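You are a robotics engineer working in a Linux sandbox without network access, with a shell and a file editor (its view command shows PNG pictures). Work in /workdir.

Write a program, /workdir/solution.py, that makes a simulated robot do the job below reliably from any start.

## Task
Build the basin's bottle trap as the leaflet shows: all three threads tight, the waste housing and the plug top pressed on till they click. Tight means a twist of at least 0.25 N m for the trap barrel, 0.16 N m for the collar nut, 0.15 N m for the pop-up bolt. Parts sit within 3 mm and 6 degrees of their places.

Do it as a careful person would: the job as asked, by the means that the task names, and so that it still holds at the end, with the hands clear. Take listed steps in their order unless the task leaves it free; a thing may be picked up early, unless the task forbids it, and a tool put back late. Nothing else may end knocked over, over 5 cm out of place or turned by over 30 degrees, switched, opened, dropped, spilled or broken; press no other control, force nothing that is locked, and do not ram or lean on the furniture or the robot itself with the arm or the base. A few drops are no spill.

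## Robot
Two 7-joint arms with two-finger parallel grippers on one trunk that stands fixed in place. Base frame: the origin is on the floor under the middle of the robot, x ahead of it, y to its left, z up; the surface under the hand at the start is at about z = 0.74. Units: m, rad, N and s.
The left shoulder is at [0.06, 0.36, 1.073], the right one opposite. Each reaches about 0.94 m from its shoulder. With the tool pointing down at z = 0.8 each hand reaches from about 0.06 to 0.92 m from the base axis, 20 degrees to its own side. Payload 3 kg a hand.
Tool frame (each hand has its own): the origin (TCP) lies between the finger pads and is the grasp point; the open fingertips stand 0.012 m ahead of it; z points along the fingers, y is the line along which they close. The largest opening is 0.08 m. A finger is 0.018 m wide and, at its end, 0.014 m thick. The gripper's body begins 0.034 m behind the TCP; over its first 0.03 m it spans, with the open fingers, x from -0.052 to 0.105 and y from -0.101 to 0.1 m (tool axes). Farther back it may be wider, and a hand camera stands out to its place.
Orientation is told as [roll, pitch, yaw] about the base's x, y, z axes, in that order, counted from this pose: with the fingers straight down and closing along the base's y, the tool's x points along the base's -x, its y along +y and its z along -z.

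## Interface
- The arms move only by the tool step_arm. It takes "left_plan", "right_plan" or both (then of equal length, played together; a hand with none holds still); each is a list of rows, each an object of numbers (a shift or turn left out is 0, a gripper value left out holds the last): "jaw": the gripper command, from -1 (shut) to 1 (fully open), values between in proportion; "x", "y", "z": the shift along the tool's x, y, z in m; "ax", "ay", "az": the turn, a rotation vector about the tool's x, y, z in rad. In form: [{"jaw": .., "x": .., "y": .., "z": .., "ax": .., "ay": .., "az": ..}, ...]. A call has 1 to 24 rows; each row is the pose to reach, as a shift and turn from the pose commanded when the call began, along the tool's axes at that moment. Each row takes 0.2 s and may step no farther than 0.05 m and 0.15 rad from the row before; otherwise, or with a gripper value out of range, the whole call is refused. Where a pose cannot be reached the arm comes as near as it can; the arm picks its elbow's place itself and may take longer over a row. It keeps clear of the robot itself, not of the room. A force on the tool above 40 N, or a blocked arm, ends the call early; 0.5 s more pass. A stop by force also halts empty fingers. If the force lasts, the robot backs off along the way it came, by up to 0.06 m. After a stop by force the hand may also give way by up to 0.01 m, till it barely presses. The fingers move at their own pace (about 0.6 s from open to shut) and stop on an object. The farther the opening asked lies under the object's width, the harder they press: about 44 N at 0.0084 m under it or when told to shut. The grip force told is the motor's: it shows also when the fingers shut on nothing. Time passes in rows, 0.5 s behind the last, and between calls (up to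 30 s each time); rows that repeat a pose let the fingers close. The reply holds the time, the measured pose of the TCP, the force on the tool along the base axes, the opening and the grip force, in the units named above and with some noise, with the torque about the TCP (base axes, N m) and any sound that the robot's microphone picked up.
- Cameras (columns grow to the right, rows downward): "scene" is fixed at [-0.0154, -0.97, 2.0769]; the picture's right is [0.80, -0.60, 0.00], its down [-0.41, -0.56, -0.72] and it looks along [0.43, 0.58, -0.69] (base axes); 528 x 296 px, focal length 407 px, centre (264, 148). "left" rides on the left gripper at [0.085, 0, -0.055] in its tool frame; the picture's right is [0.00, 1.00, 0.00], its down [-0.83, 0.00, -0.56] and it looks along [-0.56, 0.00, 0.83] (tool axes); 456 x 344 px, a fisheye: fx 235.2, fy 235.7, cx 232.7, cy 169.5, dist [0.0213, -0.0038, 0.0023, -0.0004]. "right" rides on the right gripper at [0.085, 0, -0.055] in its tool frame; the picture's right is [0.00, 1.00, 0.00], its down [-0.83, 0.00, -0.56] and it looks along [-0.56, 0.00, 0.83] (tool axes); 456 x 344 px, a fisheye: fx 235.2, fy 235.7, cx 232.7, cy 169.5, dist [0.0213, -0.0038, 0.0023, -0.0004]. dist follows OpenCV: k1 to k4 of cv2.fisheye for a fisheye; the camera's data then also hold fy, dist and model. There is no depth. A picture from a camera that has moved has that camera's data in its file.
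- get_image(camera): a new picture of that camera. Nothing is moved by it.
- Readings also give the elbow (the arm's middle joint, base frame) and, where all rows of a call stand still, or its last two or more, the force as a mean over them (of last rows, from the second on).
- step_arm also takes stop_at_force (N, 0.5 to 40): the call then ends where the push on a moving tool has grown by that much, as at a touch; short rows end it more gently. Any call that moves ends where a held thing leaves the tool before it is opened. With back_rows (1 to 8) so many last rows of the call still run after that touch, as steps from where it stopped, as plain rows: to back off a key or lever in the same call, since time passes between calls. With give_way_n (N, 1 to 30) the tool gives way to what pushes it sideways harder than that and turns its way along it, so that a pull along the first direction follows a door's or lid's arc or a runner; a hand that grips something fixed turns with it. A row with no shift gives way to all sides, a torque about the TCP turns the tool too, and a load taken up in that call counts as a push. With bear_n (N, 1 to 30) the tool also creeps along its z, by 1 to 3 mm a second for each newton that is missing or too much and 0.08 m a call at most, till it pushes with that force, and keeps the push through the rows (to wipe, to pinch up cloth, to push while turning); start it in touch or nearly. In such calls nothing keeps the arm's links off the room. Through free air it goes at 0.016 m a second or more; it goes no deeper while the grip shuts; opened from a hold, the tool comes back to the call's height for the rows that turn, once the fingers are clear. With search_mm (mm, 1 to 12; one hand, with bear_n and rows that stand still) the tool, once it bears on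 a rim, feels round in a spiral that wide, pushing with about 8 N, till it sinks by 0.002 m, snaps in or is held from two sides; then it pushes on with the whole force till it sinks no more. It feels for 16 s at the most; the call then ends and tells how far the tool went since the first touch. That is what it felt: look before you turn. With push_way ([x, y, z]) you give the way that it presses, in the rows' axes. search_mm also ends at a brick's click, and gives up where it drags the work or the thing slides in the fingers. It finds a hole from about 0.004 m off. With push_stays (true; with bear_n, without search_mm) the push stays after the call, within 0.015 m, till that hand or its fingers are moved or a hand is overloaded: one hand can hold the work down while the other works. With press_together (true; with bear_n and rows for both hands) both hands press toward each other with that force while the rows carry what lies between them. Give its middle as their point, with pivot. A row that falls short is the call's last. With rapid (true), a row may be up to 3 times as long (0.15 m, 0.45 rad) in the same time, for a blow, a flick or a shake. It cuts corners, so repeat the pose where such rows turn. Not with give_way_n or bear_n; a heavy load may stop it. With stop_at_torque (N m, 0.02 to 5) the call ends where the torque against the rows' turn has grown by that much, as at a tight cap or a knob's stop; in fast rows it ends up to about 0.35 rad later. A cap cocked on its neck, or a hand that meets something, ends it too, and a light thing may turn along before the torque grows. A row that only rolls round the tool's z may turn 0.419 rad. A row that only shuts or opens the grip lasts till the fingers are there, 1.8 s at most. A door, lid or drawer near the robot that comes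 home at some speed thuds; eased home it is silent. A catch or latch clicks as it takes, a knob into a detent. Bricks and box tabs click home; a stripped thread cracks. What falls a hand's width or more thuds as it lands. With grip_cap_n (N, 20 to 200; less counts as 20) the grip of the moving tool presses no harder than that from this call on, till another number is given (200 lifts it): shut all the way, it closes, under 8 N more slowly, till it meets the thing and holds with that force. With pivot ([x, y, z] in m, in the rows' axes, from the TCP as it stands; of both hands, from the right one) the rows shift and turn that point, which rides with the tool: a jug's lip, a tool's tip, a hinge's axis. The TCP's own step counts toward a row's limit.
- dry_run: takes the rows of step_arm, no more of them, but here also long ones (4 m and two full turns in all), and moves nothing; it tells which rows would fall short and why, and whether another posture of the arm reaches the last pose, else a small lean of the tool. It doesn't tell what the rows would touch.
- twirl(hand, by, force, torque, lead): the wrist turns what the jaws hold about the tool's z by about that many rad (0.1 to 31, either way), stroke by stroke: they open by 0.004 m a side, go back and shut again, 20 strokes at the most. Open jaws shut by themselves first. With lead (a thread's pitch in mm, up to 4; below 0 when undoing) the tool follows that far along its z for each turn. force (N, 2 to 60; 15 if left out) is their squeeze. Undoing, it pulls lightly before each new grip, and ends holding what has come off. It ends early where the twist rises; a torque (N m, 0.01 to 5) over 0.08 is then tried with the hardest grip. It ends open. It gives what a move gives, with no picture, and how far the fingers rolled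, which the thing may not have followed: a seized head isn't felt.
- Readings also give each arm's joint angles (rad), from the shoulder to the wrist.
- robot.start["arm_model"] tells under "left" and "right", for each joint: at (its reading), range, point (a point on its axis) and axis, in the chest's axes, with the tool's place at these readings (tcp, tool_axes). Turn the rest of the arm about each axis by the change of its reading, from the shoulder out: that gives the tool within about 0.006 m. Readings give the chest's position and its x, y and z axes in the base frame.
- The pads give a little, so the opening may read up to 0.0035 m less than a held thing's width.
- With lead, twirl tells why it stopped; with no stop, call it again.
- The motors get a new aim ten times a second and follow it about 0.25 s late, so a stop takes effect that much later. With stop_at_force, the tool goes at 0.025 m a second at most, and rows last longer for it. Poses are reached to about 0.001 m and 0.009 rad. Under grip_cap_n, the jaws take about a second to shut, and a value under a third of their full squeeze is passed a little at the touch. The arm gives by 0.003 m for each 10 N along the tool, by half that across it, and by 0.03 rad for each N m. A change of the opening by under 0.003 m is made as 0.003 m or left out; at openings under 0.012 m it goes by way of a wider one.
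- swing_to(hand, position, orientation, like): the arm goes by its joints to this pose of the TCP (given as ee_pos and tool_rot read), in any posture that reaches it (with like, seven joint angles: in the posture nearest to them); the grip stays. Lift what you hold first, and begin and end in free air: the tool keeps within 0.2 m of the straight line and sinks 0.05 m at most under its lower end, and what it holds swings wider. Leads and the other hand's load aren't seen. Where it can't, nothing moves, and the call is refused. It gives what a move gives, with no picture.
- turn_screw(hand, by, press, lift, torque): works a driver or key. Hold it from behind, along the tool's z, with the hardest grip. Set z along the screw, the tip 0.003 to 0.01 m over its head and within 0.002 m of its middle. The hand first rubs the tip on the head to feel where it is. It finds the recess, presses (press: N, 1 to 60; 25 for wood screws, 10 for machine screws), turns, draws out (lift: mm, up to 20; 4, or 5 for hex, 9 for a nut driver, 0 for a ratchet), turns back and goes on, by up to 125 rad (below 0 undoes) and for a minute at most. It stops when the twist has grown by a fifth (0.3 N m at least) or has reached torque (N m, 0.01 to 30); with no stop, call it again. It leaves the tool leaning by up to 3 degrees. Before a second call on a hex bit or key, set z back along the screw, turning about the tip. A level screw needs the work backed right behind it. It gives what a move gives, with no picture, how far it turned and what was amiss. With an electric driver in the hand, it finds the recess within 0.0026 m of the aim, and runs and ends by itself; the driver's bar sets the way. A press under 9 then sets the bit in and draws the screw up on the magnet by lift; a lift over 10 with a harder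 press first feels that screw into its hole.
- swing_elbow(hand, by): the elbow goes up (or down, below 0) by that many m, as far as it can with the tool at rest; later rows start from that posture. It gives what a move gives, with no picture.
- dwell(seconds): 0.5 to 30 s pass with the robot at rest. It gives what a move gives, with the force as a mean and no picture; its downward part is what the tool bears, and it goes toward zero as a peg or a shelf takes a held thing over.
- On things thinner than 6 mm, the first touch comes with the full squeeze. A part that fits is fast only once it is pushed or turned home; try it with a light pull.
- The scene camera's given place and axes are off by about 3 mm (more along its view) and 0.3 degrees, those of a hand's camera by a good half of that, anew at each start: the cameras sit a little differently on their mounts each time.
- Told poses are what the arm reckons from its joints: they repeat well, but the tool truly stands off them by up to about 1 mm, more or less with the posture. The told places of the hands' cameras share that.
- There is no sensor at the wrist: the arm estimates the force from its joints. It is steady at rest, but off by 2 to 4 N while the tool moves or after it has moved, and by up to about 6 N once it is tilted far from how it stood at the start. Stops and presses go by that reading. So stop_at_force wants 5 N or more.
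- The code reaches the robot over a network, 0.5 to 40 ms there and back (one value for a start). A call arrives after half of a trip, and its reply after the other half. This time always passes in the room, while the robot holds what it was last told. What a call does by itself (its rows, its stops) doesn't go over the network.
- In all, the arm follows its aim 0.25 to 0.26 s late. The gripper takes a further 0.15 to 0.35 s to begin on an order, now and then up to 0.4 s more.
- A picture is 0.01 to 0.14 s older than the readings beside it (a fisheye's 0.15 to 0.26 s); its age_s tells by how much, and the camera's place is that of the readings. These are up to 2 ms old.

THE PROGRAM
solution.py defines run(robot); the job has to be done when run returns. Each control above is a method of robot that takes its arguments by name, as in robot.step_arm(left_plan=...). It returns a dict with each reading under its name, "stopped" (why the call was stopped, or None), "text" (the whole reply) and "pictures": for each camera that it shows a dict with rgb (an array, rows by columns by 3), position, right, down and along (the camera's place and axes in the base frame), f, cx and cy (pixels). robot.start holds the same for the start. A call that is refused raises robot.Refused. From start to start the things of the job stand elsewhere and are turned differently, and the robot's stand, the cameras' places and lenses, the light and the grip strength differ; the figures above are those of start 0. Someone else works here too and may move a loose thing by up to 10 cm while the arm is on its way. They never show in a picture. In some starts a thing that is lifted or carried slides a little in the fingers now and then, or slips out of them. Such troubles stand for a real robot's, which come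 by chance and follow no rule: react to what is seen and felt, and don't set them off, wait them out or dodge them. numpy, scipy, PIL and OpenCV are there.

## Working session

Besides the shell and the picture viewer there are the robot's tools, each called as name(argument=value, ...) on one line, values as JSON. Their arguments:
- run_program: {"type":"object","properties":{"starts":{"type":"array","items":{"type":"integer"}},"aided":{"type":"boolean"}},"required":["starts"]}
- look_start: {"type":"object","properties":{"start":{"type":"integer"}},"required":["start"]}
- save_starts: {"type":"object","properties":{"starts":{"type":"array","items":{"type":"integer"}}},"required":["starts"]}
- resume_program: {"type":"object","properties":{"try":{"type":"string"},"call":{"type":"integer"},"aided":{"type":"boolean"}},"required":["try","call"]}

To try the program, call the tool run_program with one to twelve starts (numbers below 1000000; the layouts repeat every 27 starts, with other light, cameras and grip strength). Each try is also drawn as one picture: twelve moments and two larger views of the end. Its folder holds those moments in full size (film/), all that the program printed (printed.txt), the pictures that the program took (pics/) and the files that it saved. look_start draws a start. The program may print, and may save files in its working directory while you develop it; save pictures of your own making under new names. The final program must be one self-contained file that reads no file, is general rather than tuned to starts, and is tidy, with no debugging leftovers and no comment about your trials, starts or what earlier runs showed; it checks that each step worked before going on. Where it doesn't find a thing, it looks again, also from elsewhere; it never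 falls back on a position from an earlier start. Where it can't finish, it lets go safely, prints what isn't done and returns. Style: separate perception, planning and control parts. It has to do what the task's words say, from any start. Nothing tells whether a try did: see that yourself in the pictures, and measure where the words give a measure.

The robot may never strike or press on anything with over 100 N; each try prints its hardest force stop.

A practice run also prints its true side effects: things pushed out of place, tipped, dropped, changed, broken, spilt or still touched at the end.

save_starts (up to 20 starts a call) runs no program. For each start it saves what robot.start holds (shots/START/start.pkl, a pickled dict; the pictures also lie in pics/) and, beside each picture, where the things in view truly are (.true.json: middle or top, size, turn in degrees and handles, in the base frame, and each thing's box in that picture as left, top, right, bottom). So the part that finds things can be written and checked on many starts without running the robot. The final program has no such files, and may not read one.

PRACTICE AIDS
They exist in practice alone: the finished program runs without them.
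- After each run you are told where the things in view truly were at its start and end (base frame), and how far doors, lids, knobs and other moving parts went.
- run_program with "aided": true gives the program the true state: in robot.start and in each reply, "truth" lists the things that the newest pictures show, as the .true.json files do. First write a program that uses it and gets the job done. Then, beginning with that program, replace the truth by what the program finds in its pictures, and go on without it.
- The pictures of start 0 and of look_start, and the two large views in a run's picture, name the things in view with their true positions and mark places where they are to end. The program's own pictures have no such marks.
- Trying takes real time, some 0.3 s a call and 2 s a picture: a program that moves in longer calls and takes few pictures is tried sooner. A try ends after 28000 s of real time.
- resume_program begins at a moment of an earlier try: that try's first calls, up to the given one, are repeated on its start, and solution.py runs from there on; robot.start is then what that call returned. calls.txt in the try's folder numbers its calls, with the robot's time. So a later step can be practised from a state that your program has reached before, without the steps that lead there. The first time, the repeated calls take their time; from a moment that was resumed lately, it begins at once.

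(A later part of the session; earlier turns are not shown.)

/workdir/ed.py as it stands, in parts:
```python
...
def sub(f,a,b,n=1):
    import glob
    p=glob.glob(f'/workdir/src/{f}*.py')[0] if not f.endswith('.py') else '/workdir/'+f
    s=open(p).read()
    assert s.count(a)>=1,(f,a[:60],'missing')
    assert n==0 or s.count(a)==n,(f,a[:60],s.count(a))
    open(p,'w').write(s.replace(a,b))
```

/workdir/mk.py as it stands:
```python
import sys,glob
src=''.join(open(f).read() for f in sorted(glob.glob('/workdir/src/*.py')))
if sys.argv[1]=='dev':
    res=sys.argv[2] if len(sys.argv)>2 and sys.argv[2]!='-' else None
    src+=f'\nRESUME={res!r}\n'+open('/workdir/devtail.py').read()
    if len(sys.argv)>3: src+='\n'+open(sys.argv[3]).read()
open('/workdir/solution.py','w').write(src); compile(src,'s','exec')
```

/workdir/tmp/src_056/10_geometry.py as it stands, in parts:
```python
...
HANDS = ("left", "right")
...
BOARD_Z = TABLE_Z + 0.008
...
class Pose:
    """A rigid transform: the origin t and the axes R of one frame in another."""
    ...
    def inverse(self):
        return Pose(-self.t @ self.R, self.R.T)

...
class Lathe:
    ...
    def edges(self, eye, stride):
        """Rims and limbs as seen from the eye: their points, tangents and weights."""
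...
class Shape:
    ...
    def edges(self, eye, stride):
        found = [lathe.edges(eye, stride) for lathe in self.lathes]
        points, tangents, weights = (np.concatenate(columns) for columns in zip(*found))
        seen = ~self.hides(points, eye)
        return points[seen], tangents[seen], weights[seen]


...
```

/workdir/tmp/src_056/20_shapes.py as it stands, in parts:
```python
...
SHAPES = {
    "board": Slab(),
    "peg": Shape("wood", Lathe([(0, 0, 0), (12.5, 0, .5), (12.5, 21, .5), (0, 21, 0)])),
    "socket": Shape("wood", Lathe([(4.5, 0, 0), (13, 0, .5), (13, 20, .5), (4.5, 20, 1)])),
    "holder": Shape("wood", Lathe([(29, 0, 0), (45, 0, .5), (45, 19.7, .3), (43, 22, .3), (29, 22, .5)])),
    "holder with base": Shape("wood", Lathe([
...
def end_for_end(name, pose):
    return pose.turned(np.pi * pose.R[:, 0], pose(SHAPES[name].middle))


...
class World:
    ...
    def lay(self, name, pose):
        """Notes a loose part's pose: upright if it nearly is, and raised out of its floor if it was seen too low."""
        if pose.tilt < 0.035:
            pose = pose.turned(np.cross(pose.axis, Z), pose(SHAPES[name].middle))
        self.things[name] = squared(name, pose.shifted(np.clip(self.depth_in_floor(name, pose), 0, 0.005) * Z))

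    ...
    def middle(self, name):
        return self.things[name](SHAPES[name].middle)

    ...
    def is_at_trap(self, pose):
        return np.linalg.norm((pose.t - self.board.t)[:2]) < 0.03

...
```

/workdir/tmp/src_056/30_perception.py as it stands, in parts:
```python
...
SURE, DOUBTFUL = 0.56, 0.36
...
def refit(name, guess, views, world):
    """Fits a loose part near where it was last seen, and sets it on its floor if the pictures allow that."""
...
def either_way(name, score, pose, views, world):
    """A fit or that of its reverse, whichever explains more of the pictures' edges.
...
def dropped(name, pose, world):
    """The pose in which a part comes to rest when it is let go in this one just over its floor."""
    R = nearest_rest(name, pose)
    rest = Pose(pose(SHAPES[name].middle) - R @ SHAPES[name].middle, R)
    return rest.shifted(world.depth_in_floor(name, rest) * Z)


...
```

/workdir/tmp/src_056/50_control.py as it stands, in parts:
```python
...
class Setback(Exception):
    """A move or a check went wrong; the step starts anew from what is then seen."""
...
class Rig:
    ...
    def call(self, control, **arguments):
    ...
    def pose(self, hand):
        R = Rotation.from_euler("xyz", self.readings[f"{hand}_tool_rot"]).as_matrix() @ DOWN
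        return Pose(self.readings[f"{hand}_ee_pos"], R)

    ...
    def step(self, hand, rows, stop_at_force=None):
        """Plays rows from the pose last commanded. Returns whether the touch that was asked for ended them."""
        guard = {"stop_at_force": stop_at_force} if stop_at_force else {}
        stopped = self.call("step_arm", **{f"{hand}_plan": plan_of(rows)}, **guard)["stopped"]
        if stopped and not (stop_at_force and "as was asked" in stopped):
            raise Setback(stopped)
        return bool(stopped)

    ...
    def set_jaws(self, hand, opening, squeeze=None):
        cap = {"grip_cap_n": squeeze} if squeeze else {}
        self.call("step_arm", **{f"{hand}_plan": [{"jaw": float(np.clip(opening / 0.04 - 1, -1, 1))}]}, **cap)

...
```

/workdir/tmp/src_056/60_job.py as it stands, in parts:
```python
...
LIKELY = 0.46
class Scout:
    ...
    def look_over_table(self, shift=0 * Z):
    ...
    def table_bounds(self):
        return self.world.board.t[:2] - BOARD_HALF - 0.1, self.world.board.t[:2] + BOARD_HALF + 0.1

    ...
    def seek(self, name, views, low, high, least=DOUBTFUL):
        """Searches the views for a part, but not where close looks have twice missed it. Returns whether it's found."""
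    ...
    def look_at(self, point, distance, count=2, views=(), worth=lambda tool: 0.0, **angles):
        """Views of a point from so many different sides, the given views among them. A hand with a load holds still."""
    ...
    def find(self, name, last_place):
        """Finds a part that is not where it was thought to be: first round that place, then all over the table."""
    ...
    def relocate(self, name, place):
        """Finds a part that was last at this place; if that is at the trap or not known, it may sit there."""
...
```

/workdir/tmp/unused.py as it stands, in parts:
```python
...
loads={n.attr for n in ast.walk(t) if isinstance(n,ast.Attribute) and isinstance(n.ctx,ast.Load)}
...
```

```bash
cd /workdir; cat > tmp/e.py <<'EOF'
import sys; sys.path.insert(0,'/workdir')
from ed import sub
sub('20','''def is_upside_down(name, pose):''','''def as_before(name, last, pose):
    """The tube's ends look alike: lying, its top is taken to point as it last did, or away from where it stood."""
    away = last.axis + 5 * (pose(SHAPES[name].middle) - last.t) * (1, 1, 0)
    return end_for_end(name, pose) if name == "tube" and pose.tilt > 0.8 and pose.axis @ away < 0 else pose


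def is_upside_down(name, pose):''')
sub('20','''        The trap has play in the holder, so the higher parts may stand farther off.
''','''        The trap has play in the holder, so a part that has gone deep into its taker may stand farther off.
''')
sub('20','''off < max(0.003, 0.028 * step.seat) and''','''off < (0.006 if step.entry > step.rest + 0.005 else 0.003) and''')
sub('30','''(0.75 if lift > 0.002 else 0.9) * score''','''np.interp(lift, (0.001, 0.0025, 0.007), (0.9, 0.75, 0.6)) * score''')
sub('30','''def either_way(name, score, pose, views, world):
    """A fit or that of its reverse, whichever explains more of the pictures' edges.
''','''def either_way(name, pose, views, world):
    """The fit of a pose or that of its reverse, whichever explains more of the pictures' edges.
''')
sub('30','''    return max((score, pose), refit(name, reverse, views, world), key=merit)''','''    return max((refit(name, way, views, world) for way in (pose, reverse)), key=merit)''')
sub('30','''either_way(name, score, pose, near, world)''','''either_way(name, pose, near, world)''')
sub('60','''            score, pose = either_way(name, score, pose, views, world)
        world.lay(name, pose)''','''            pose = either_way(name, pose, views, world)[1]
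        world.lay(name, as_before(name, world.things[name], pose))''')
sub('60','''    def seek(self, name, views, low, high, least=DOUBTFUL):''','''    def seek(self, name, views, low, high, last=None, least=DOUBTFUL):''')
sub('60','''            self.world.lay(name, pose)
            self.inspected.discard(name)''','''            self.world.lay(name, as_before(name, last or self.world.board, pose))
            self.inspected.discard(name)''')
sub('60','''    def find(self, name, last_place):
        """Finds a part that is not where it was thought to be: first round that place, then all over the table."""
        if last_place is not None:
            views = self.look_at(np.r_[last_place[:2], BOARD_Z + 0.03], 0.25, pitches=(0, 18, 34))
            if self.seek(name, views, last_place[:2] - 0.13, last_place[:2] + 0.13, LIKELY):
                return
        for shift in (0 * Z, 0.04 * Z - 0.06 * X):
            if self.seek(name, self.look_over_table(shift), *self.table_bounds()):''','''    def find(self, name, last):
        """Finds a part that is not where it was thought to be: first round its last pose, then all over the table."""
        if last:
            place = last(SHAPES[name].middle)[:2]
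            views = self.look_at(np.r_[place, BOARD_Z + 0.03], 0.25, pitches=(0, 18, 34))
            if self.seek(name, views, place - 0.13, place + 0.13, last, LIKELY):
                return
        for shift in (0 * Z, 0.04 * Z - 0.06 * X):
            if self.seek(name, self.look_over_table(shift), *self.table_bounds(), last):''')
sub('60','''    def relocate(self, name, place):
        """Finds a part that was last at this place; if that is at the trap or not known, it may sit there."""
        world = self.world
        if place is None or world.is_at_trap(Pose(place)):''','''    def relocate(self, name, last=None):
        """Finds a part that last had this pose; if that is at the trap or not known, it may sit there."""
        world = self.world
        if not last or world.is_at_trap(last):''')
sub('60','''        self.find(name, place)
''','''        self.find(name, last)
''')
sub('60','''        places = [self.rig.pose(hand).t for hand, load in self.hands.loads.items() if load]
        place = world.middle(name) if name in world.things else places[0] if places else None
''','''        carried = (self.hands.load_pose(hand) for hand in HANDS if self.hands.loads[hand])
        last = world.things.get(name) or next(carried, None)
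''')
sub('60','''                self.scout.relocate(name, place)
            if place is not None and world.is_at_trap(Pose(place)) and not world.is_at_trap(world.things[name]):''','''                self.scout.relocate(name, last)
            if last and world.is_at_trap(last) and not world.is_at_trap(world.things[name]):''')
sub('60','''self.scout.relocate(name, self.world.board.t)''','''self.scout.relocate(name, self.world.board)''')
sub('60','''self.scout.relocate(name, None)''','''self.scout.relocate(name)''')
sub('60','''        tool = self.rig.pose(hand)
        part = tool @ self.hands.loads[hand].grasp.tool.inverse()
        if self.world''','''        tool, part = self.rig.pose(hand), self.hands.load_pose(hand)
        if self.world''')
sub('60','''dropped(name, rig.pose(hand) @ grasp.tool.inverse(), world)''','''dropped(name, hands.load_pose(hand), world)''')
sub('50','''    def hold_as(self, hand, held):''','''    def load_pose(self, hand):
        return self.rig.pose(hand) @ self.loads[hand].grasp.tool.inverse()

    def hold_as(self, hand, held):''')
sub('50','''        cap = {"grip_cap_n": squeeze} if squeeze else {}
        self.call("step_arm", **{f"{hand}_plan": [{"jaw": float(np.clip(opening / 0.04 - 1, -1, 1))}]}, **cap)
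''','''        """Returns why the fingers were stopped on their way, if they were."""
        plan = [{"jaw": float(np.clip(opening / 0.04 - 1, -1, 1))}]
        return self.call("step_arm", **{f"{hand}_plan": plan}, **{"grip_cap_n": squeeze} if squeeze else {})["stopped"]
''')
sub('50','''            self.set_jaws(hand, 0.0, squeeze)
            if self.width''','''            stopped = self.set_jaws(hand, 0.0, squeeze)
            if stopped:
                raise Setback(stopped)
            if self.width''')
EOF
python tmp/e.py; sed -n 1,75p src/10_geometry.py | grep -n 'class Pose' -A12; python tmp/unused.py; awk 'length>120' src/*.py; cat src/40_planning.py
```

```text
71:class Pose:
72-    """A rigid transform: the origin t and the axes R of one frame in another."""
73-
74-    def __init__(self, t=(0, 0, 0), R=np.eye(3)):
75-        self.t, self.R = np.array(t, float), np.array(R, float)
once: ['__call__', '__matmul__']
attr never read: set()
edges {'eye', 'stride'}
hides {'eye'}
undefined: set()


# ======================================================================
# Planning
# ======================================================================

DOWN = np.diag([-1.0, 1.0, -1.0])
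HOVER, SIDE_HOVER, OVER_TRAP, OVERSHOOT = 0.05, 0.075, 0.022, 0.004
# The wrist lies so far behind the TCP, and can be at most so far from the shoulder.
WRIST, ARM_LENGTH = 0.207, 0.815
CAMERA = Pose([0.085, 0, -0.055], axes_from([-0.56, 0, 0.83], Y))
BODY_BOXES = [(-0.019, 0.019, -0.101, 0.101, -0.06, -0.034), (-0.03, 0.03, -0.101, 0.101, -0.1, -0.06),
              (-0.052, -0.028, -0.016, 0.016, -0.075, -0.04), (0.03, 0.08, -0.01, 0.01, -0.095, -0.068),
              (0.078, 0.105, -0.013, 0.013, -0.08, -0.048)]
FINGER_BOXES = [(-0.009, 0.009, 0.0, 0.014, -0.007, 0.012), (-0.009, 0.009, 0.001, 0.02, -0.02, -0.007),
                (-0.009, 0.009, 0.003, 0.028, -0.034, -0.02)]

# How a hand holds a part: the tool's pose in the part's frame, the width held and the opening on the way in.
Grasp = namedtuple("Grasp", "tool width opening cost")
Carry = namedtuple("Carry", "cost hand grasp targets")
# A clockwise sweep of a hand round an upright part; first is the tool's pose at its start, from the part's foot.
Sweep = namedtuple("Sweep", "cost hand first angle")
# How one hand holds the trap, lifted so far, while the other twists a part on it.
Counter = namedtuple("Counter", "cost hand grasp lift sweep")


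def box_skin(boxes, spacing):
    points = []
    for box in boxes:
        ticks = [np.linspace(a, b, int(np.ceil((b - a) / spacing)) + 1) for a, b in np.reshape(box, (3, 2))]
        grid = np.stack(np.meshgrid(*ticks, indexing="ij"), axis=-1)
        outer = np.ones(grid.shape[:3], bool)
        outer[1:-1, 1:-1, 1:-1] = False
        points.append(grid[outer])
    return np.concatenate(points)


BODY_SKIN, FINGER_SKIN = box_skin(BODY_BOXES, 0.011), box_skin(FINGER_BOXES, 0.005)


def hand_probes(opening, load=None):
    """Balls that cover a hand, its wrist and its load: their centres in the tool frame and their radii."""
    finger = FINGER_SKIN + opening / 2 * Y
    wrist = np.outer(np.arange(-0.125, -0.25, -0.025), Z)
    groups = [(finger, 0.001), (finger * (1, -1, 1), 0.001), (BODY_SKIN, 0.004), (wrist, 0.05)]
    groups += [] if load is None else [(load, 0.0)]
    return np.concatenate([g for g, _ in groups]), np.concatenate([np.full(len(g), radius) for g, radius in groups])


def hand_distance(points, tool, opening):
    """The distance of points from a hand."""
    p = tool.local(points)
    p[..., 1] = np.abs(p[..., 1])
    fingers = np.array(FINGER_BOXES) + opening / 2 * np.array([0, 0, 1, 1, 0, 0])
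    nearest = np.hypot(np.maximum(np.hypot(p[..., 0], p[..., 1]) - 0.05, 0), np.maximum(p[..., 2] + 0.1, 0))
    for box in np.r_[BODY_BOXES, fingers]:
        nearest = np.minimum(nearest, np.linalg.norm(p - np.clip(p, box[::2], box[1::2]), axis=-1))
    return nearest


def pointing(spin, pitch=0.0):
    """Tool axes with the fingers down and the camera toward the spin's heading, then pitched toward the camera."""
    return turn((spin + np.pi) * Z) @ DOWN @ turn(pitch * Y)


def lean_and_spin(R):
    """Tool axes as the lean of the fingers from straight down, a rotation vector, and the spin before it."""
    lean = unit(np.cross(-Z, R[:, 2])) * between(-Z, R[:, 2])
    return lean, azimuth(turn(-lean) @ R[:, 0])


def blend(a, b, share, laps=0):
    """A tool pose on the way from a to b; the spin takes the short way and so many whole laps more."""
    (lean_a, spin_a), (lean_b, spin_b) = lean_and_spin(a.R), lean_and_spin(b.R)
    spin = spin_a + share * (wrap(spin_b - spin_a) + 2 * np.pi * laps)
    return Pose(a.t + share * (b.t - a.t), turn(lean_a + share * (lean_b - lean_a)) @ pointing(spin))


def leg_between(a, b, laps=0):
    """Tool poses close together from just after a up to b; none if the two are the same."""
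    angle = sum(blend(a, b, s, laps).gap(blend(a, b, s + 0.125, laps))[1] for s in np.arange(0, 1, 0.125))
    count = int(np.ceil(max(a.gap(b)[0] / 0.015, angle / 0.12) - 0.02))
    return [blend(a, b, (i + 1) / count, laps) for i in range(count)]


def within_reach(tool, shoulder):
    """The tool's pose, with its wrist leaning toward the shoulder as far as the arm needs."""
    arm = tool.backed(WRIST).t - shoulder
    return tool.turned(max(np.linalg.norm(arm) + 0.025 - ARM_LENGTH, 0) / WRIST * unit(np.cross(arm, Z)), tool.t)


def detours(start, goal, shoulder):
    """Yields the corners of ways between two tool poses, the more direct ones first.

    A way may draw a leaning hand back, rise, and bend toward the shoulder.
    """
    yield [start, goal]
    higher = max(start.t[2], goal.t[2])
    leaning = [pose.axis[2] > -0.75 for pose in (start, goal)]
    levels = np.arange(higher, max(higher, 1.02) + 0.09, 0.02)
    for pull, back, level in product((0.0, 0.07, 0.16), (0.0, 0.05, 0.1) if any(leaning) else (0.0,), levels):
        halves = []
        for end, leans in zip((start, goal), leaning):
            drawn = end.backed(back * leans)
            raised = drawn.at_height(max(level, drawn.t[2]))
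            pulled = raised.shifted(pull * unit((shoulder - raised.t) * (1, 1, 0)))
            halves.append([end, drawn, within_reach(raised, shoulder), within_reach(pulled, shoulder)])
        yield halves[0] + halves[1][::-1]


class Kinematics:
    """An arm's joints, from the model that the robot tells."""

    def __init__(self, model, chest):
        self.home = np.array(model["at"])
        self.low, self.high = np.array(model["range"]).T
        self.points, self.axes = chest(np.array(model["point"])), unit(np.array(model["axis"]) @ chest.R.T)
        self.tool = chest @ Pose(model["tcp"], Rotation.from_matrix(np.array(model["tool_axes"]).T).as_matrix())
        self.shoulder = self.points[0]

    def chain(self, joints):
        """For rows of joint angles: the tool's place and axes, and each joint's place and axis."""
        R, t = np.tile(np.eye(3), (len(joints), 1, 1)), np.zeros((len(joints), 3))
        places, axes = [], []
        for point, axis, angle in zip(self.points, self.axes, (joints - self.home).T):
            places.append(R @ point + t), axes.append(R @ axis)
            R = R @ Rotation.from_rotvec(np.outer(angle, axis)).as_matrix()
            t = places[-1] - R @ point
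        return R @ self.tool.t + t, R @ self.tool.R, np.stack(places, axis=1), np.stack(axes, axis=1)

    def solve(self, tools):
        """For tool poses: the strain on the arm (infinite if out of reach), its joints' places and its angles."""
        goal_t, goal_R = np.array([p.t for p in tools]), np.array([p.R for p in tools])
        joints = np.tile(self.home, (len(tools), 1))
        spins = np.array([lean_and_spin(R)[1] for R in goal_R]) - lean_and_spin(self.tool.R)[1]
        joints[:, 6] += wrap(spins) * np.sign(self.axes[6, 2])
        low, high = np.r_[self.low[:3], 0.55, self.low[4:6], -99], np.r_[self.high[:6], 99]
        for _ in range(36):
            t, R, places, axes = self.chain(joints)
            error = np.c_[goal_t - t, 0.3 * Rotation.from_matrix(goal_R @ R.transpose(0, 2, 1)).as_rotvec()]
            J = np.concatenate([np.cross(axes, t[:, None] - places), 0.3 * axes], axis=2)
            step = (J @ np.linalg.solve(J.transpose(0, 2, 1) @ J + 2e-4 * np.eye(6), error[..., None]))[..., 0]
            joints = np.clip(joints + step / np.maximum(np.abs(step).max(axis=1, keepdims=True) / 0.25, 1), low, high)
        middle = (self.low[6] + self.high[6]) / 2
        joints[:, 6] = middle + wrap(joints[:, 6] - middle)
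        room = np.minimum(joints - self.low, self.high - joints)
        room[:, 3] = np.minimum(room[:, 3], joints[:, 3] - 0.6)
        strain = (np.maximum(1 - room / 0.5, 0) ** 2).sum(axis=1) * 4 + 0.3 * joints[:, 2] ** 2
        strain[(np.linalg.norm(error, axis=1) > 0.001) | (room.min(axis=1) < 0.1)] = np.inf
        return strain, places, joints


def grasp_at(centre, spin, pitch, width, gap, short=0.0, cost=0.0):
    """A grasp with the pads' middle at the centre, or so much short of it."""
    tool = Pose(centre, pointing(spin, pitch)).backed(PAD_CENTRE + short)
    return Grasp(tool, width, min(width + 2 * gap, 0.08), cost)


def top_grasp(name, spin, pitch, gap=0.006, short=0.0):
    """A grasp at the height at which a part can be held as it is put into the trap."""
    width, lowest = HOLDS[name]
    centre = (lowest + PAD_HALF * (abs(np.cos(pitch)) + abs(np.sin(pitch))) - short * np.cos(pitch)) * Z
    cost = 1.2 * abs(pitch) + 150 * short + (0.006 - gap) * 200 + (pitch < -0.6)
    return grasp_at(centre, spin, pitch, width, gap, short, cost)


def upright_grasps(name, pitches, shorts=(0.0,)):
    """Grasps from all round a part, with the hand pitched by each of these degrees. Rings are taken by their wall."""
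    if name not in RINGS:
        return [top_grasp(name, *choice) for choice in product(SPINS, np.radians(pitches), (0.006, 0.0032), shorts)]
    grasps, offset = [], SHAPES[name].radius - HOLDS[name][0] / 2
    for spin, pitch, side in product(SPINS, np.radians(pitches), (-1, 1)):
        grasp = top_grasp(name, spin, pitch, 0.0052)
        deeper = min(PAD_HALF * abs(np.sin(pitch)), HOLDS[name][1] - 0.0015)
        shift = side * offset * grasp.tool.R[:, 1] - deeper * Z
        grasps.append(grasp._replace(tool=grasp.tool.shifted(shift), cost=7 * abs(pitch)))
    return grasps


def placing_grasps(name):
    """The grasps with which a part may be put on upright."""
    if name in RINGS:
        return upright_grasps(name, (0, -5, 5, -10, 10, -15, 15, -21, 21))
    grasps = upright_grasps(name, (0, -8, 8, -16, 16, -26, 26, 38))
    if name not in ("flange", "plug"):
        grasps += upright_grasps(name, (52, 65, 78, 90), (0, 0.0035, 0.0065))
    return grasps


def shifting_grasps(name, pose):
    """Other grasps for a part that rests in this pose; they only serve to take it to where there is room."""
    shape, grasps = SHAPES[name], []
    if is_upside_down(name, pose):
        return inverted_grasps(name)
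    if pose.tilt < 0.7:
        grasps = upright_grasps(name, (-22, 22, -32, 32, -42, 42, -52, 52))
        higher = {"housing": 0.01, "tube": 0.01, "nut": 0.004}.get(name)
        return grasps + [g._replace(tool=g.tool.shifted(higher * Z), cost=g.cost + 0.5) for g in grasps if higher]
    if name == "barrel":
        for spin, pitch in product((np.pi / 2, -np.pi / 2), np.radians([90, 75, 105, -90, -75, -105])):
            grasps.append(grasp_at(0.005 * Z, spin, pitch, 0.058, 0.005, cost=3.0))
        for spin, pitch in product(SPINS, np.radians([90, 70, -90, -70])):
            grasp = grasp_at(0.052 * Z, spin, pitch, 0.033, 0.005, cost=2.5)
            grasps.append(grasp._replace(tool=shape.lathes[1].frame @ grasp.tool))
        return grasps + upright_grasps(name, (65, 90, -65, -90), (0, 0.0035))
    if name == "bolt":
        across = Pose(shape.middle, axes_from(-X, Z) @ turn(np.pi * X))
        for spin, pitch in product((np.pi / 2, -np.pi / 2), np.radians([0, -15, 15, -30, 30, -45, 45])):
            lowest = -0.009 + PAD_HALF * (abs(np.cos(pitch)) + abs(np.sin(pitch)))
            grasp = grasp_at(lowest * Z, spin, pitch, shape.height, 0.005, cost=2.0)
            grasps.append(grasp._replace(tool=across @ grasp.tool))
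    places = [(shape.height * share, 2 * shape.radius, 0.0) for share in (0.35, 0.5, 0.65)]
    if name == "bolt":
        places += [(0.013, 0.022, 1.5), (0.047, 0.022, 1.5), (0.0, 0.008, 3.0), (0.06, 0.008, 3.0)]
        places += [(-0.0025, 0.008, 4.0), (0.0625, 0.008, 4.0)]
    spins = np.radians([roll + side for roll in (0, 12, -12, 24, -24) for side in (0, 180)])
    pitches = np.radians([side * pitch for pitch in (90, 77, 103, 64, 116, 51, 129) for side in (-1, 1)])
    for (height, width, cost), spin, pitch, short in product(places, spins, pitches, (0, 0.004, 0.0075)):
        grasps.append(grasp_at(height * Z, spin, pitch, width, 0.0045 - short / 5, short, cost + 200 * short))
    return grasps


def hanging_grasps(name, pose):
    """Grasps by the high side of a ring that hangs askew on a rim, with the fingertips just over that rim."""
    shape, width, uphill, grasps = SHAPES[name], HOLDS[name][0], axes_from(pose.axis, Z)[:, 0], []
    wall = pose(shape.middle) + (shape.radius - width / 2) * uphill
    for side, pitch in product((-np.pi / 2, np.pi / 2), np.radians([0, -8, 8, -16, 16])):
        height = BOARD_Z + STEPS[name].entry + 0.0015 + PAD_HALF * (np.cos(pitch) + abs(np.sin(pitch)))
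        grasp = grasp_at([*wall[:2], height], azimuth(uphill) + side, pitch, width, 0.0052, cost=7 * abs(pitch))
        grasps.append(grasp._replace(tool=pose.inverse() @ grasp.tool))
    return grasps


def inverted_grasps(name):
    """Grasps from above for a part that rests upside down."""
    (width, lowest), grasps = HOLDS_UPSIDE_DOWN[name], []
    for spin, pitch in product(SPINS, np.radians([0, -10, 10, -22, 22])):
        height = lowest + PAD_HALF * (np.cos(pitch) + abs(np.sin(pitch)))
        grasp = grasp_at(height * Z, spin, pitch, width, 0.006, cost=5 * abs(pitch))
        grasps.append(grasp._replace(tool=end_for_end(name, Pose()) @ grasp.tool))
    return grasps


def counter_grasps(name):
    """Grasps from the side, with the camera up, by which the other hand holds a part against a twist."""
    if name == "barrel":
        return [grasp_at(OUTLET_HEIGHT * Z + 0.055 * X, np.pi, pitch, 0.032, 0.008) for pitch in np.radians([80, 86])]
    height, pitch = (0.022, 83) if name == "base" else (0.026, 93)
    return [grasp_at(height * Z, 0.0, np.radians(pitch), 0.056, 0.009, 0.003)]


def longest_run(flags):
    """The indices of the longest run of true flags round a circle."""
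    n, best = len(flags), []
    for first in range(n):
        length = next((k for k in range(n) if not flags[(first + k) % n]), n)
        if length > len(best):
            best = [(first + k) % n for k in range(length)]
    return best


class Planner:
    """Chooses hand poses that an arm reaches and that keep clear of the things in the world."""

    def __init__(self, start):
        chest = Pose(start["chest position"], np.array(start["chest axes"], float).T)
        self.arms = {hand: Kinematics(start["arm_model"][hand], chest) for hand in HANDS}
        self.shunned = []

    def setbacks(self, hand, way):
        """How often the hand has had a setback at or near a pose of this way."""
        return sum(any((np.array(tool.gap(pose)) < (0.02, 0.3)).all() for pose in way)
                   for each, tool in self.shunned if each == hand)

    @staticmethod
    def room(world, points, radii, near=(), other_hand=None):
< truncated lines 287-381 >
...], 3)))
                if kind in kinds:
                    continue
                kinds[kind] = puts = self.put_costs(world, hand, name, grasp, targets)
                if np.isfinite(puts.min()) and (best is None or picks[i] + puts.min() < best.cost):
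                    best = Carry(picks[i] + puts.min(), hand, grasp, targets)
        return best

    def free_spots(self, world, name, count=4):
        """Places on the board with room round them, in easy reach and away from the trap; the best first."""
        local = lattice([0.015 * X, 0.015 * Y], (6, 21))
        spots = world.board(local)
        room = np.minimum.reduce([
            *(np.linalg.norm((spots[:, None] - pose(SHAPES[thing].skin[::9]))[..., :2], axis=2).min(axis=1)
              for thing, pose in world.others(name)),
            *(np.linalg.norm(np.maximum(np.abs(local[:, :2] - at) - RAILS_HALF, 0), axis=1) + 0.01 for at in RAILS),
            np.linalg.norm(local[:, :2] - DISC, axis=1) - 0.005,
            (BOARD_HALF - np.abs(local[:, :2])).min(axis=1) + 0.02])
        reach = np.min([np.linalg.norm((spots - arm.shoulder)[:, :2], axis=1) for arm in self.arms.values()], axis=0)
        merit = (np.minimum(room, SHAPES[name].bound + 0.03) - 0.5 * np.maximum(reach - 0.72, 0)
                 - np.maximum(0.14 - np.linalg.norm(local, axis=1), 0) - 0.03 * np.linalg.norm(local, axis=1))
        if name in world.things:
            merit -= np.maximum(0.06 - np.linalg.norm((spots - world.middle(name))[:, :2], axis=1), 0)
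        merit[room < SHAPES[name].radius + 0.012] = -np.inf
        chosen = []
        while len(chosen) < count and np.isfinite(merit.max()):
            chosen.append(spots[merit.argmax()])
            merit[np.linalg.norm(spots - chosen[-1], axis=1) < 0.07] = -np.inf
        return chosen

    def resting_targets(self, world, name, R):
        """Poses with the attitude R, spun about the vertical, in which a part rests on a free spot of the board."""
        shape, rest = SHAPES[name], world.changed(**{name: None})
        middle = R @ shape.middle
        foot = Pose([-middle[0], -middle[1], -(shape.skin @ R[2]).min()], R)
        targets = [foot.turned(spin * Z, 0 * Z).shifted(spot)
                   for spot in self.free_spots(world, name) for spin in SPINS]
        if not targets:
            return []
        points = np.array([target(shape.skin[::3]) for target in targets])
        tight, wide = self.room(rest, points, np.zeros(points.shape[1]))
        on_board = (np.abs(world.board.local(points)[..., :2]) < BOARD_HALF).all(axis=(1, 2))
        return [target for target, ok in zip(targets, (tight > -0.001) & (wide > 0.012) & on_board) if ok]

    def spots_for(self, world, hand, name, grasp, rested, planned):
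        """Targets for putting a held part down: as planned, else as it rested or as it hangs, or a little higher."""
        attitudes = nearest_rest(name, rested), DOWN @ grasp.tool.R.T
        spares = ([target.shifted(lift * Z) for target in self.resting_targets(world, name, R)]
                  for lift, R in product((0.0, 0.004, 0.01, 0.02), attitudes))
        for targets in chain([planned], spares):
            if targets and np.isfinite(self.put_costs(world, hand, name, grasp, targets, 0.003).min()):
                return targets
        return []

    def handover(self, world, giver, name, given):
        """Where to hold a part out, top foremost, and how the other hand takes it crosswise; None if it can't."""
        toward, best = unit(self.arms[other(giver)].shoulder - self.arms[giver].shoulder), (np.inf, None)
        grasps = [top_grasp(name, azimuth(given.tool.R[:, 1]) + spin, 0.0) for spin in (0, np.pi)]
        for x, z, spin in product((0.46, 0.54), (1.0, 1.08), SPINS):
            part = Pose([x, 0, z], axes_from(toward, Z) @ turn(spin * Z))
            beside = (part @ given.tool, given.opening)
            giving = self.costs(world, giver, [[beside[0]]], given.opening)[0]
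            for grasp in grasps if giving < best[0] else ():
                way = [part @ grasp.tool, (part @ grasp.tool).backed(SIDE_HOVER)]
                cost = giving + self.costs(world, other(giver), [way], grasp.opening, (), beside)[0]
                best = min(best, (cost, (part, grasp)), key=itemgetter(0))
        return best[1]

    def to_trap(self, world, name):
        """The best way to take a part from where it rests straight onto the trap."""
        grasps = placing_grasps(name)
        height = stop_height(name, grasps[0].tool.inverse()) + OVERSHOOT * (name in RINGS)
        return self.carry(world, name, grasps, spun(world.place_for(name, height)))

    def to_free_spot(self, world, name):
        """The best way to take a part to where there is room: standing if it can, else as it rests now."""
        pose, carry = world.things[name], None
        if name in RINGS and world.is_at_trap(pose):
            carry = self.carry(world, name, hanging_grasps(name, pose), self.resting_targets(world, name, pose.R))
        if carry:
            return carry._replace(targets=[])
        if 0 in RESTS[name]:
            carry = self.carry(world, name, placing_grasps(name), self.resting_targets(world, name, np.eye(3)))
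        return carry or self.carry(world, name, shifting_grasps(name, pose),
                                   self.resting_targets(world, name, nearest_rest(name, pose)))

    def will_be_blocked(self, world, name):
        """Whether the trap, grown up to this part's step, will stand in the way of taking it."""
        later = world.before(name)
        if "barrel" in later.built:
            toward = azimuth(world.middle(name) - world.board.t)
            later.things["barrel"] = Pose(later.things["barrel"].t, turn(toward * Z))
        carry = self.to_trap(later, name)
        return carry is None or carry.cost > carry.grasp.cost + 3.0

    def sweep(self, world, hand, name, other_hand=None, hover=HOVER):
        """The widest sweep of a hand round an upright part that it holds from above; None if there is none."""
        foot, best = Pose(world.things[name].t), None
        spins = -np.linspace(0, 2 * np.pi, 48, endpoint=False)
        for pitch in np.radians([0, 4, -4, 8, -8, 13, -13]):
            grasps = [top_grasp(name, spin, pitch) for spin in spins]
            ways = [[(foot @ grasp.tool).shifted(height * Z) for height in (0, hover)] for grasp in grasps]
            costs = self.costs(world.changed(**{name: None}), hand, ways, grasps[0].opening, world.built, other_hand)
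            run = longest_run(costs < 3.0)
            trim = max(len(run) - 34, 0)
            run = run[trim // 2:len(run) - (trim + 1) // 2]
            angle = (len(run) - 1) * 2 * np.pi / len(spins)
            if angle > (best.angle if best else 0) + 0.5:
                best = Sweep(np.median(costs[run]) + 10 * abs(pitch) + 2 / angle, hand, grasps[run[0]].tool, angle)
            if angle > (0.9 if other_hand else 2.5):
                break
        return best

    def side_grasps(self, world, name):
        """The ways in which a hand can hold the trap from the side against a twist on this part; the best first."""
        held, found = THREADS[name].counter, []
        for hand, lift in product(HANDS, (0.05, 0.065, 0.085, 0.11) if held == "base" else (0.0,)):
            raised = world.with_trap(lambda pose: pose.shifted(lift * Z))
            part = upright(raised.things[held])
            grasps = counter_grasps(held)
            if held != "barrel":
                grasps = [grasp._replace(tool=spin @ grasp.tool) for grasp in grasps for spin in spun(Pose())]
            ways = [[(part @ grasp.tool).backed(back) for back in (0, 0.025, 0.05, SIDE_HOVER)] for grasp in grasps]
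            inward = np.array([azimuth(way[0].axis) for way in ways]) * -np.sign(self.arms[hand].shoulder[1])
            costs = self.costs(raised, hand, ways, grasps[0].opening, world.built) + 25 * lift
            if lift:
                costs += self.costs(world, hand, [way[-1:] for way in ways], grasps[0].opening, world.built) / 4
            costs += np.where(np.abs(inward - 1.15) < 0.75, 2 * (inward - 1.2) ** 2, np.inf)
            found += [Counter(cost, hand, grasp, lift, None) for cost, grasp in zip(costs, grasps) if np.isfinite(cost)]
        return sorted(found, key=lambda counter: counter.cost)

    def counter(self, world, name):
        """The best way to hold the trap with one hand and twist this part with the other; None if there is none."""
        best, tried = None, dict.fromkeys(HANDS, 0)
        for counter in self.side_grasps(world, name):
            tried[counter.hand] += 1
            if tried[counter.hand] <= 4 and (best is None or counter.cost < best.cost - 2.0):
                raised = world.with_trap(lambda pose: pose.shifted(counter.lift * Z))
                side = upright(raised.things[THREADS[name].counter]) @ counter.grasp.tool
                beside, hover = (side, counter.grasp.opening), max(HOVER - counter.lift, 0)
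                sweep = self.sweep(raised, other(counter.hand), name, beside, hover)
                if sweep and (best is None or counter.cost + sweep.cost < best.cost):
                    best = counter._replace(cost=counter.cost + sweep.cost, sweep=sweep)
        return best

    def outlet_turn(self, world, name):
        """How far, clockwise, the trap had best be turned for a hand to hold it; None if no turn will do."""
        angles = np.arange(0, 2 * np.pi, np.pi / 12 if name == "nut" else np.pi / 4)
        worlds = [world.with_trap(lambda pose: pose.turned(-angle * Z, pose.t)) for angle in angles]
        rough = np.array([min((side.cost for side in self.side_grasps(turned, name)), default=np.inf)
                          for turned in worlds])
        rough += 0.3 * np.minimum(np.maximum(np.roll(rough, 1), np.roll(rough, -1)), 5) + 1.5 * (angles > 0)
        best = (np.inf, None)
        for k in np.argsort(rough)[:5]:
            counter = self.counter(worlds[k], name) if np.isfinite(rough[k]) else None
            if counter and rough[k] + counter.sweep.cost < best[0]:
                best = (rough[k] + counter.sweep.cost, angles[k])
        return best[1]

    def press_poses(self, world, name, tried=()):
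        """Poses for pressing on a part's top with the fingertips: (cost, hand, tool) for each."""
        top, options = world.things[name](SHAPES[name].height * Z), []
        for hand, pitch in product(HANDS, np.radians([0, -7, 7, -14, 14])):
            tip = np.array([-PAD_HALF * np.sign(pitch), 0, 0.012])
            tools = [Pose(top - pointing(spin, pitch) @ tip, pointing(spin, pitch)) for spin in SPINS]
            ways = [[tool.shifted(0.003 * Z), tool.shifted(HOVER * Z)] for tool in tools]
            costs = self.costs(world.changed(**{name: None}), hand, ways, PRESS_OPENINGS[name], world.built)
            options += [(cost + 8 * abs(pitch) + 2 * sum(abs(tool.R[:, 1] @ t.R[:, 1]) for t in tried), hand, tool)
                        for cost, tool in zip(costs, tools) if np.isfinite(cost)]
        return options

    def viewpoints(self, world, point, distance, other_hand=None, pitches=(0, -18, 18, 34), bearings=(0.0,)):
        """Tool poses from which a hand's camera has a free view of a point: (cost, hand, tool) for each."""
        tools = []
        for spin, pitch, bearing in product(SPINS, np.radians(pitches), bearings):
            R = pointing(spin, pitch)
            sight = R @ turn(bearing * Y) @ CAMERA.axis
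            eye = point - distance * sight
            line = point - np.outer(np.arange(0.04, distance, 0.01), sight)
            hidden = any(SHAPES[name].hides(pose.local(line[:1]), pose.local(eye))[0]
                         for name, pose in world.things.items() if name in world.built)
            if not (hidden or other_hand and hand_distance(line, *other_hand).min() < 0.015):
                tools.append(Pose(eye - R @ CAMERA.t, R))
        found = []
        for hand in HANDS:
            costs = self.costs(world, hand, [[tool] for tool in tools], 0.08, (), other_hand, -0.005)
            found += [(cost + between(tool.axis, -Z), hand, tool)
                      for cost, tool in zip(costs, tools) if np.isfinite(cost)]
        return found

    def routes(self, world, hand, start, goal, opening, load=None, near=(), other_hand=None):
        """Yields ways from one tool pose to another that keep clear of the world, the more direct ones first.

        Away from its ends, a way keeps the hand and its load higher than any loose part stands.
        """
        arm = self.arms[hand]
        ends = np.minimum(*self.hand_room(world, [start, goal], opening, near, other_hand, load)[:2])
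        joints = arm.solve([start, goal])[2]
        roll = (joints[1, 6] - joints[0, 6]) * np.sign(arm.axes[6, 2])
        swing = azimuth(goal.t - arm.shoulder) - azimuth(start.t - arm.shoulder)
        short = wrap(lean_and_spin(goal.R)[1] - lean_and_spin(start.R)[1])
        laps = sorted((0, -1, 1), key=lambda n: abs(short + 2 * np.pi * n - roll - swing))[:2]
        lying = [name for name in world.loose() if not world.is_at_trap(world.things[name])]
        tops = max([BOARD_Z + 0.025, *map(world.top, lying)]) + 0.008
        centres, radii = hand_probes(opening, load)
        for lap, corners in product(laps, detours(start, goal, arm.shoulder)):
            legs = [leg_between(a, b, lap * (k == len(corners) // 2 - 1)) for k, (a, b) in enumerate(pairwise(corners))]
            path = [pose for leg in legs for pose in leg]
            if not path:
                yield [[goal]]
                return
            away = np.array([[p.gap(end)[0] + 0.05 * p.gap(end)[1] for end in (start, goal)] for p in path])
            crossing = [p for leg in legs[2:-2] or legs for p in leg
                        if min(np.linalg.norm((p.t - end.t)[:2]) for end in (start, goal)) > 0.04]
            if any((p(centres)[:, 2] - radii).min() < tops for p in crossing):
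                continue
            tight, wide, easel = self.hand_room(world, path, opening, near, other_hand, load)
            needed = np.minimum((ends - 0.002 + 0.15 * away).min(axis=1), 0.016)
            if (np.minimum(tight, wide) >= needed).all() and (easel <= max(easel[0], easel[-1]) + 0.004).all():
                places = arm.solve(path[::3])[1][:, 4:]
                if np.minimum(*self.room(world, places, np.full(3, 0.06))).min() > 0:
                    yield [leg for leg in legs if leg]


def other(hand):
    return HANDS[1 - HANDS.index(hand)]


def release_opening(grasp):
    return 0.0125 if grasp.width < 0.01 else min(grasp.width + 0.009, grasp.opening)


def stop_height(name, held):
    """The height over the board at which a part's foot stops as it is lowered; held is its pose in the hand."""
    corners = np.array([(x, 0, 0.012) for x in (-PAD_HALF, PAD_HALF)])
    return max(STEPS[name].rest, FINGER_STOPS.get(name, 0) - held.local(corners)[:, 2].min())
```

```bash
cd /workdir; python mk.py dev - && cp -r src tmp/src_058
```

```text
(no output)
```

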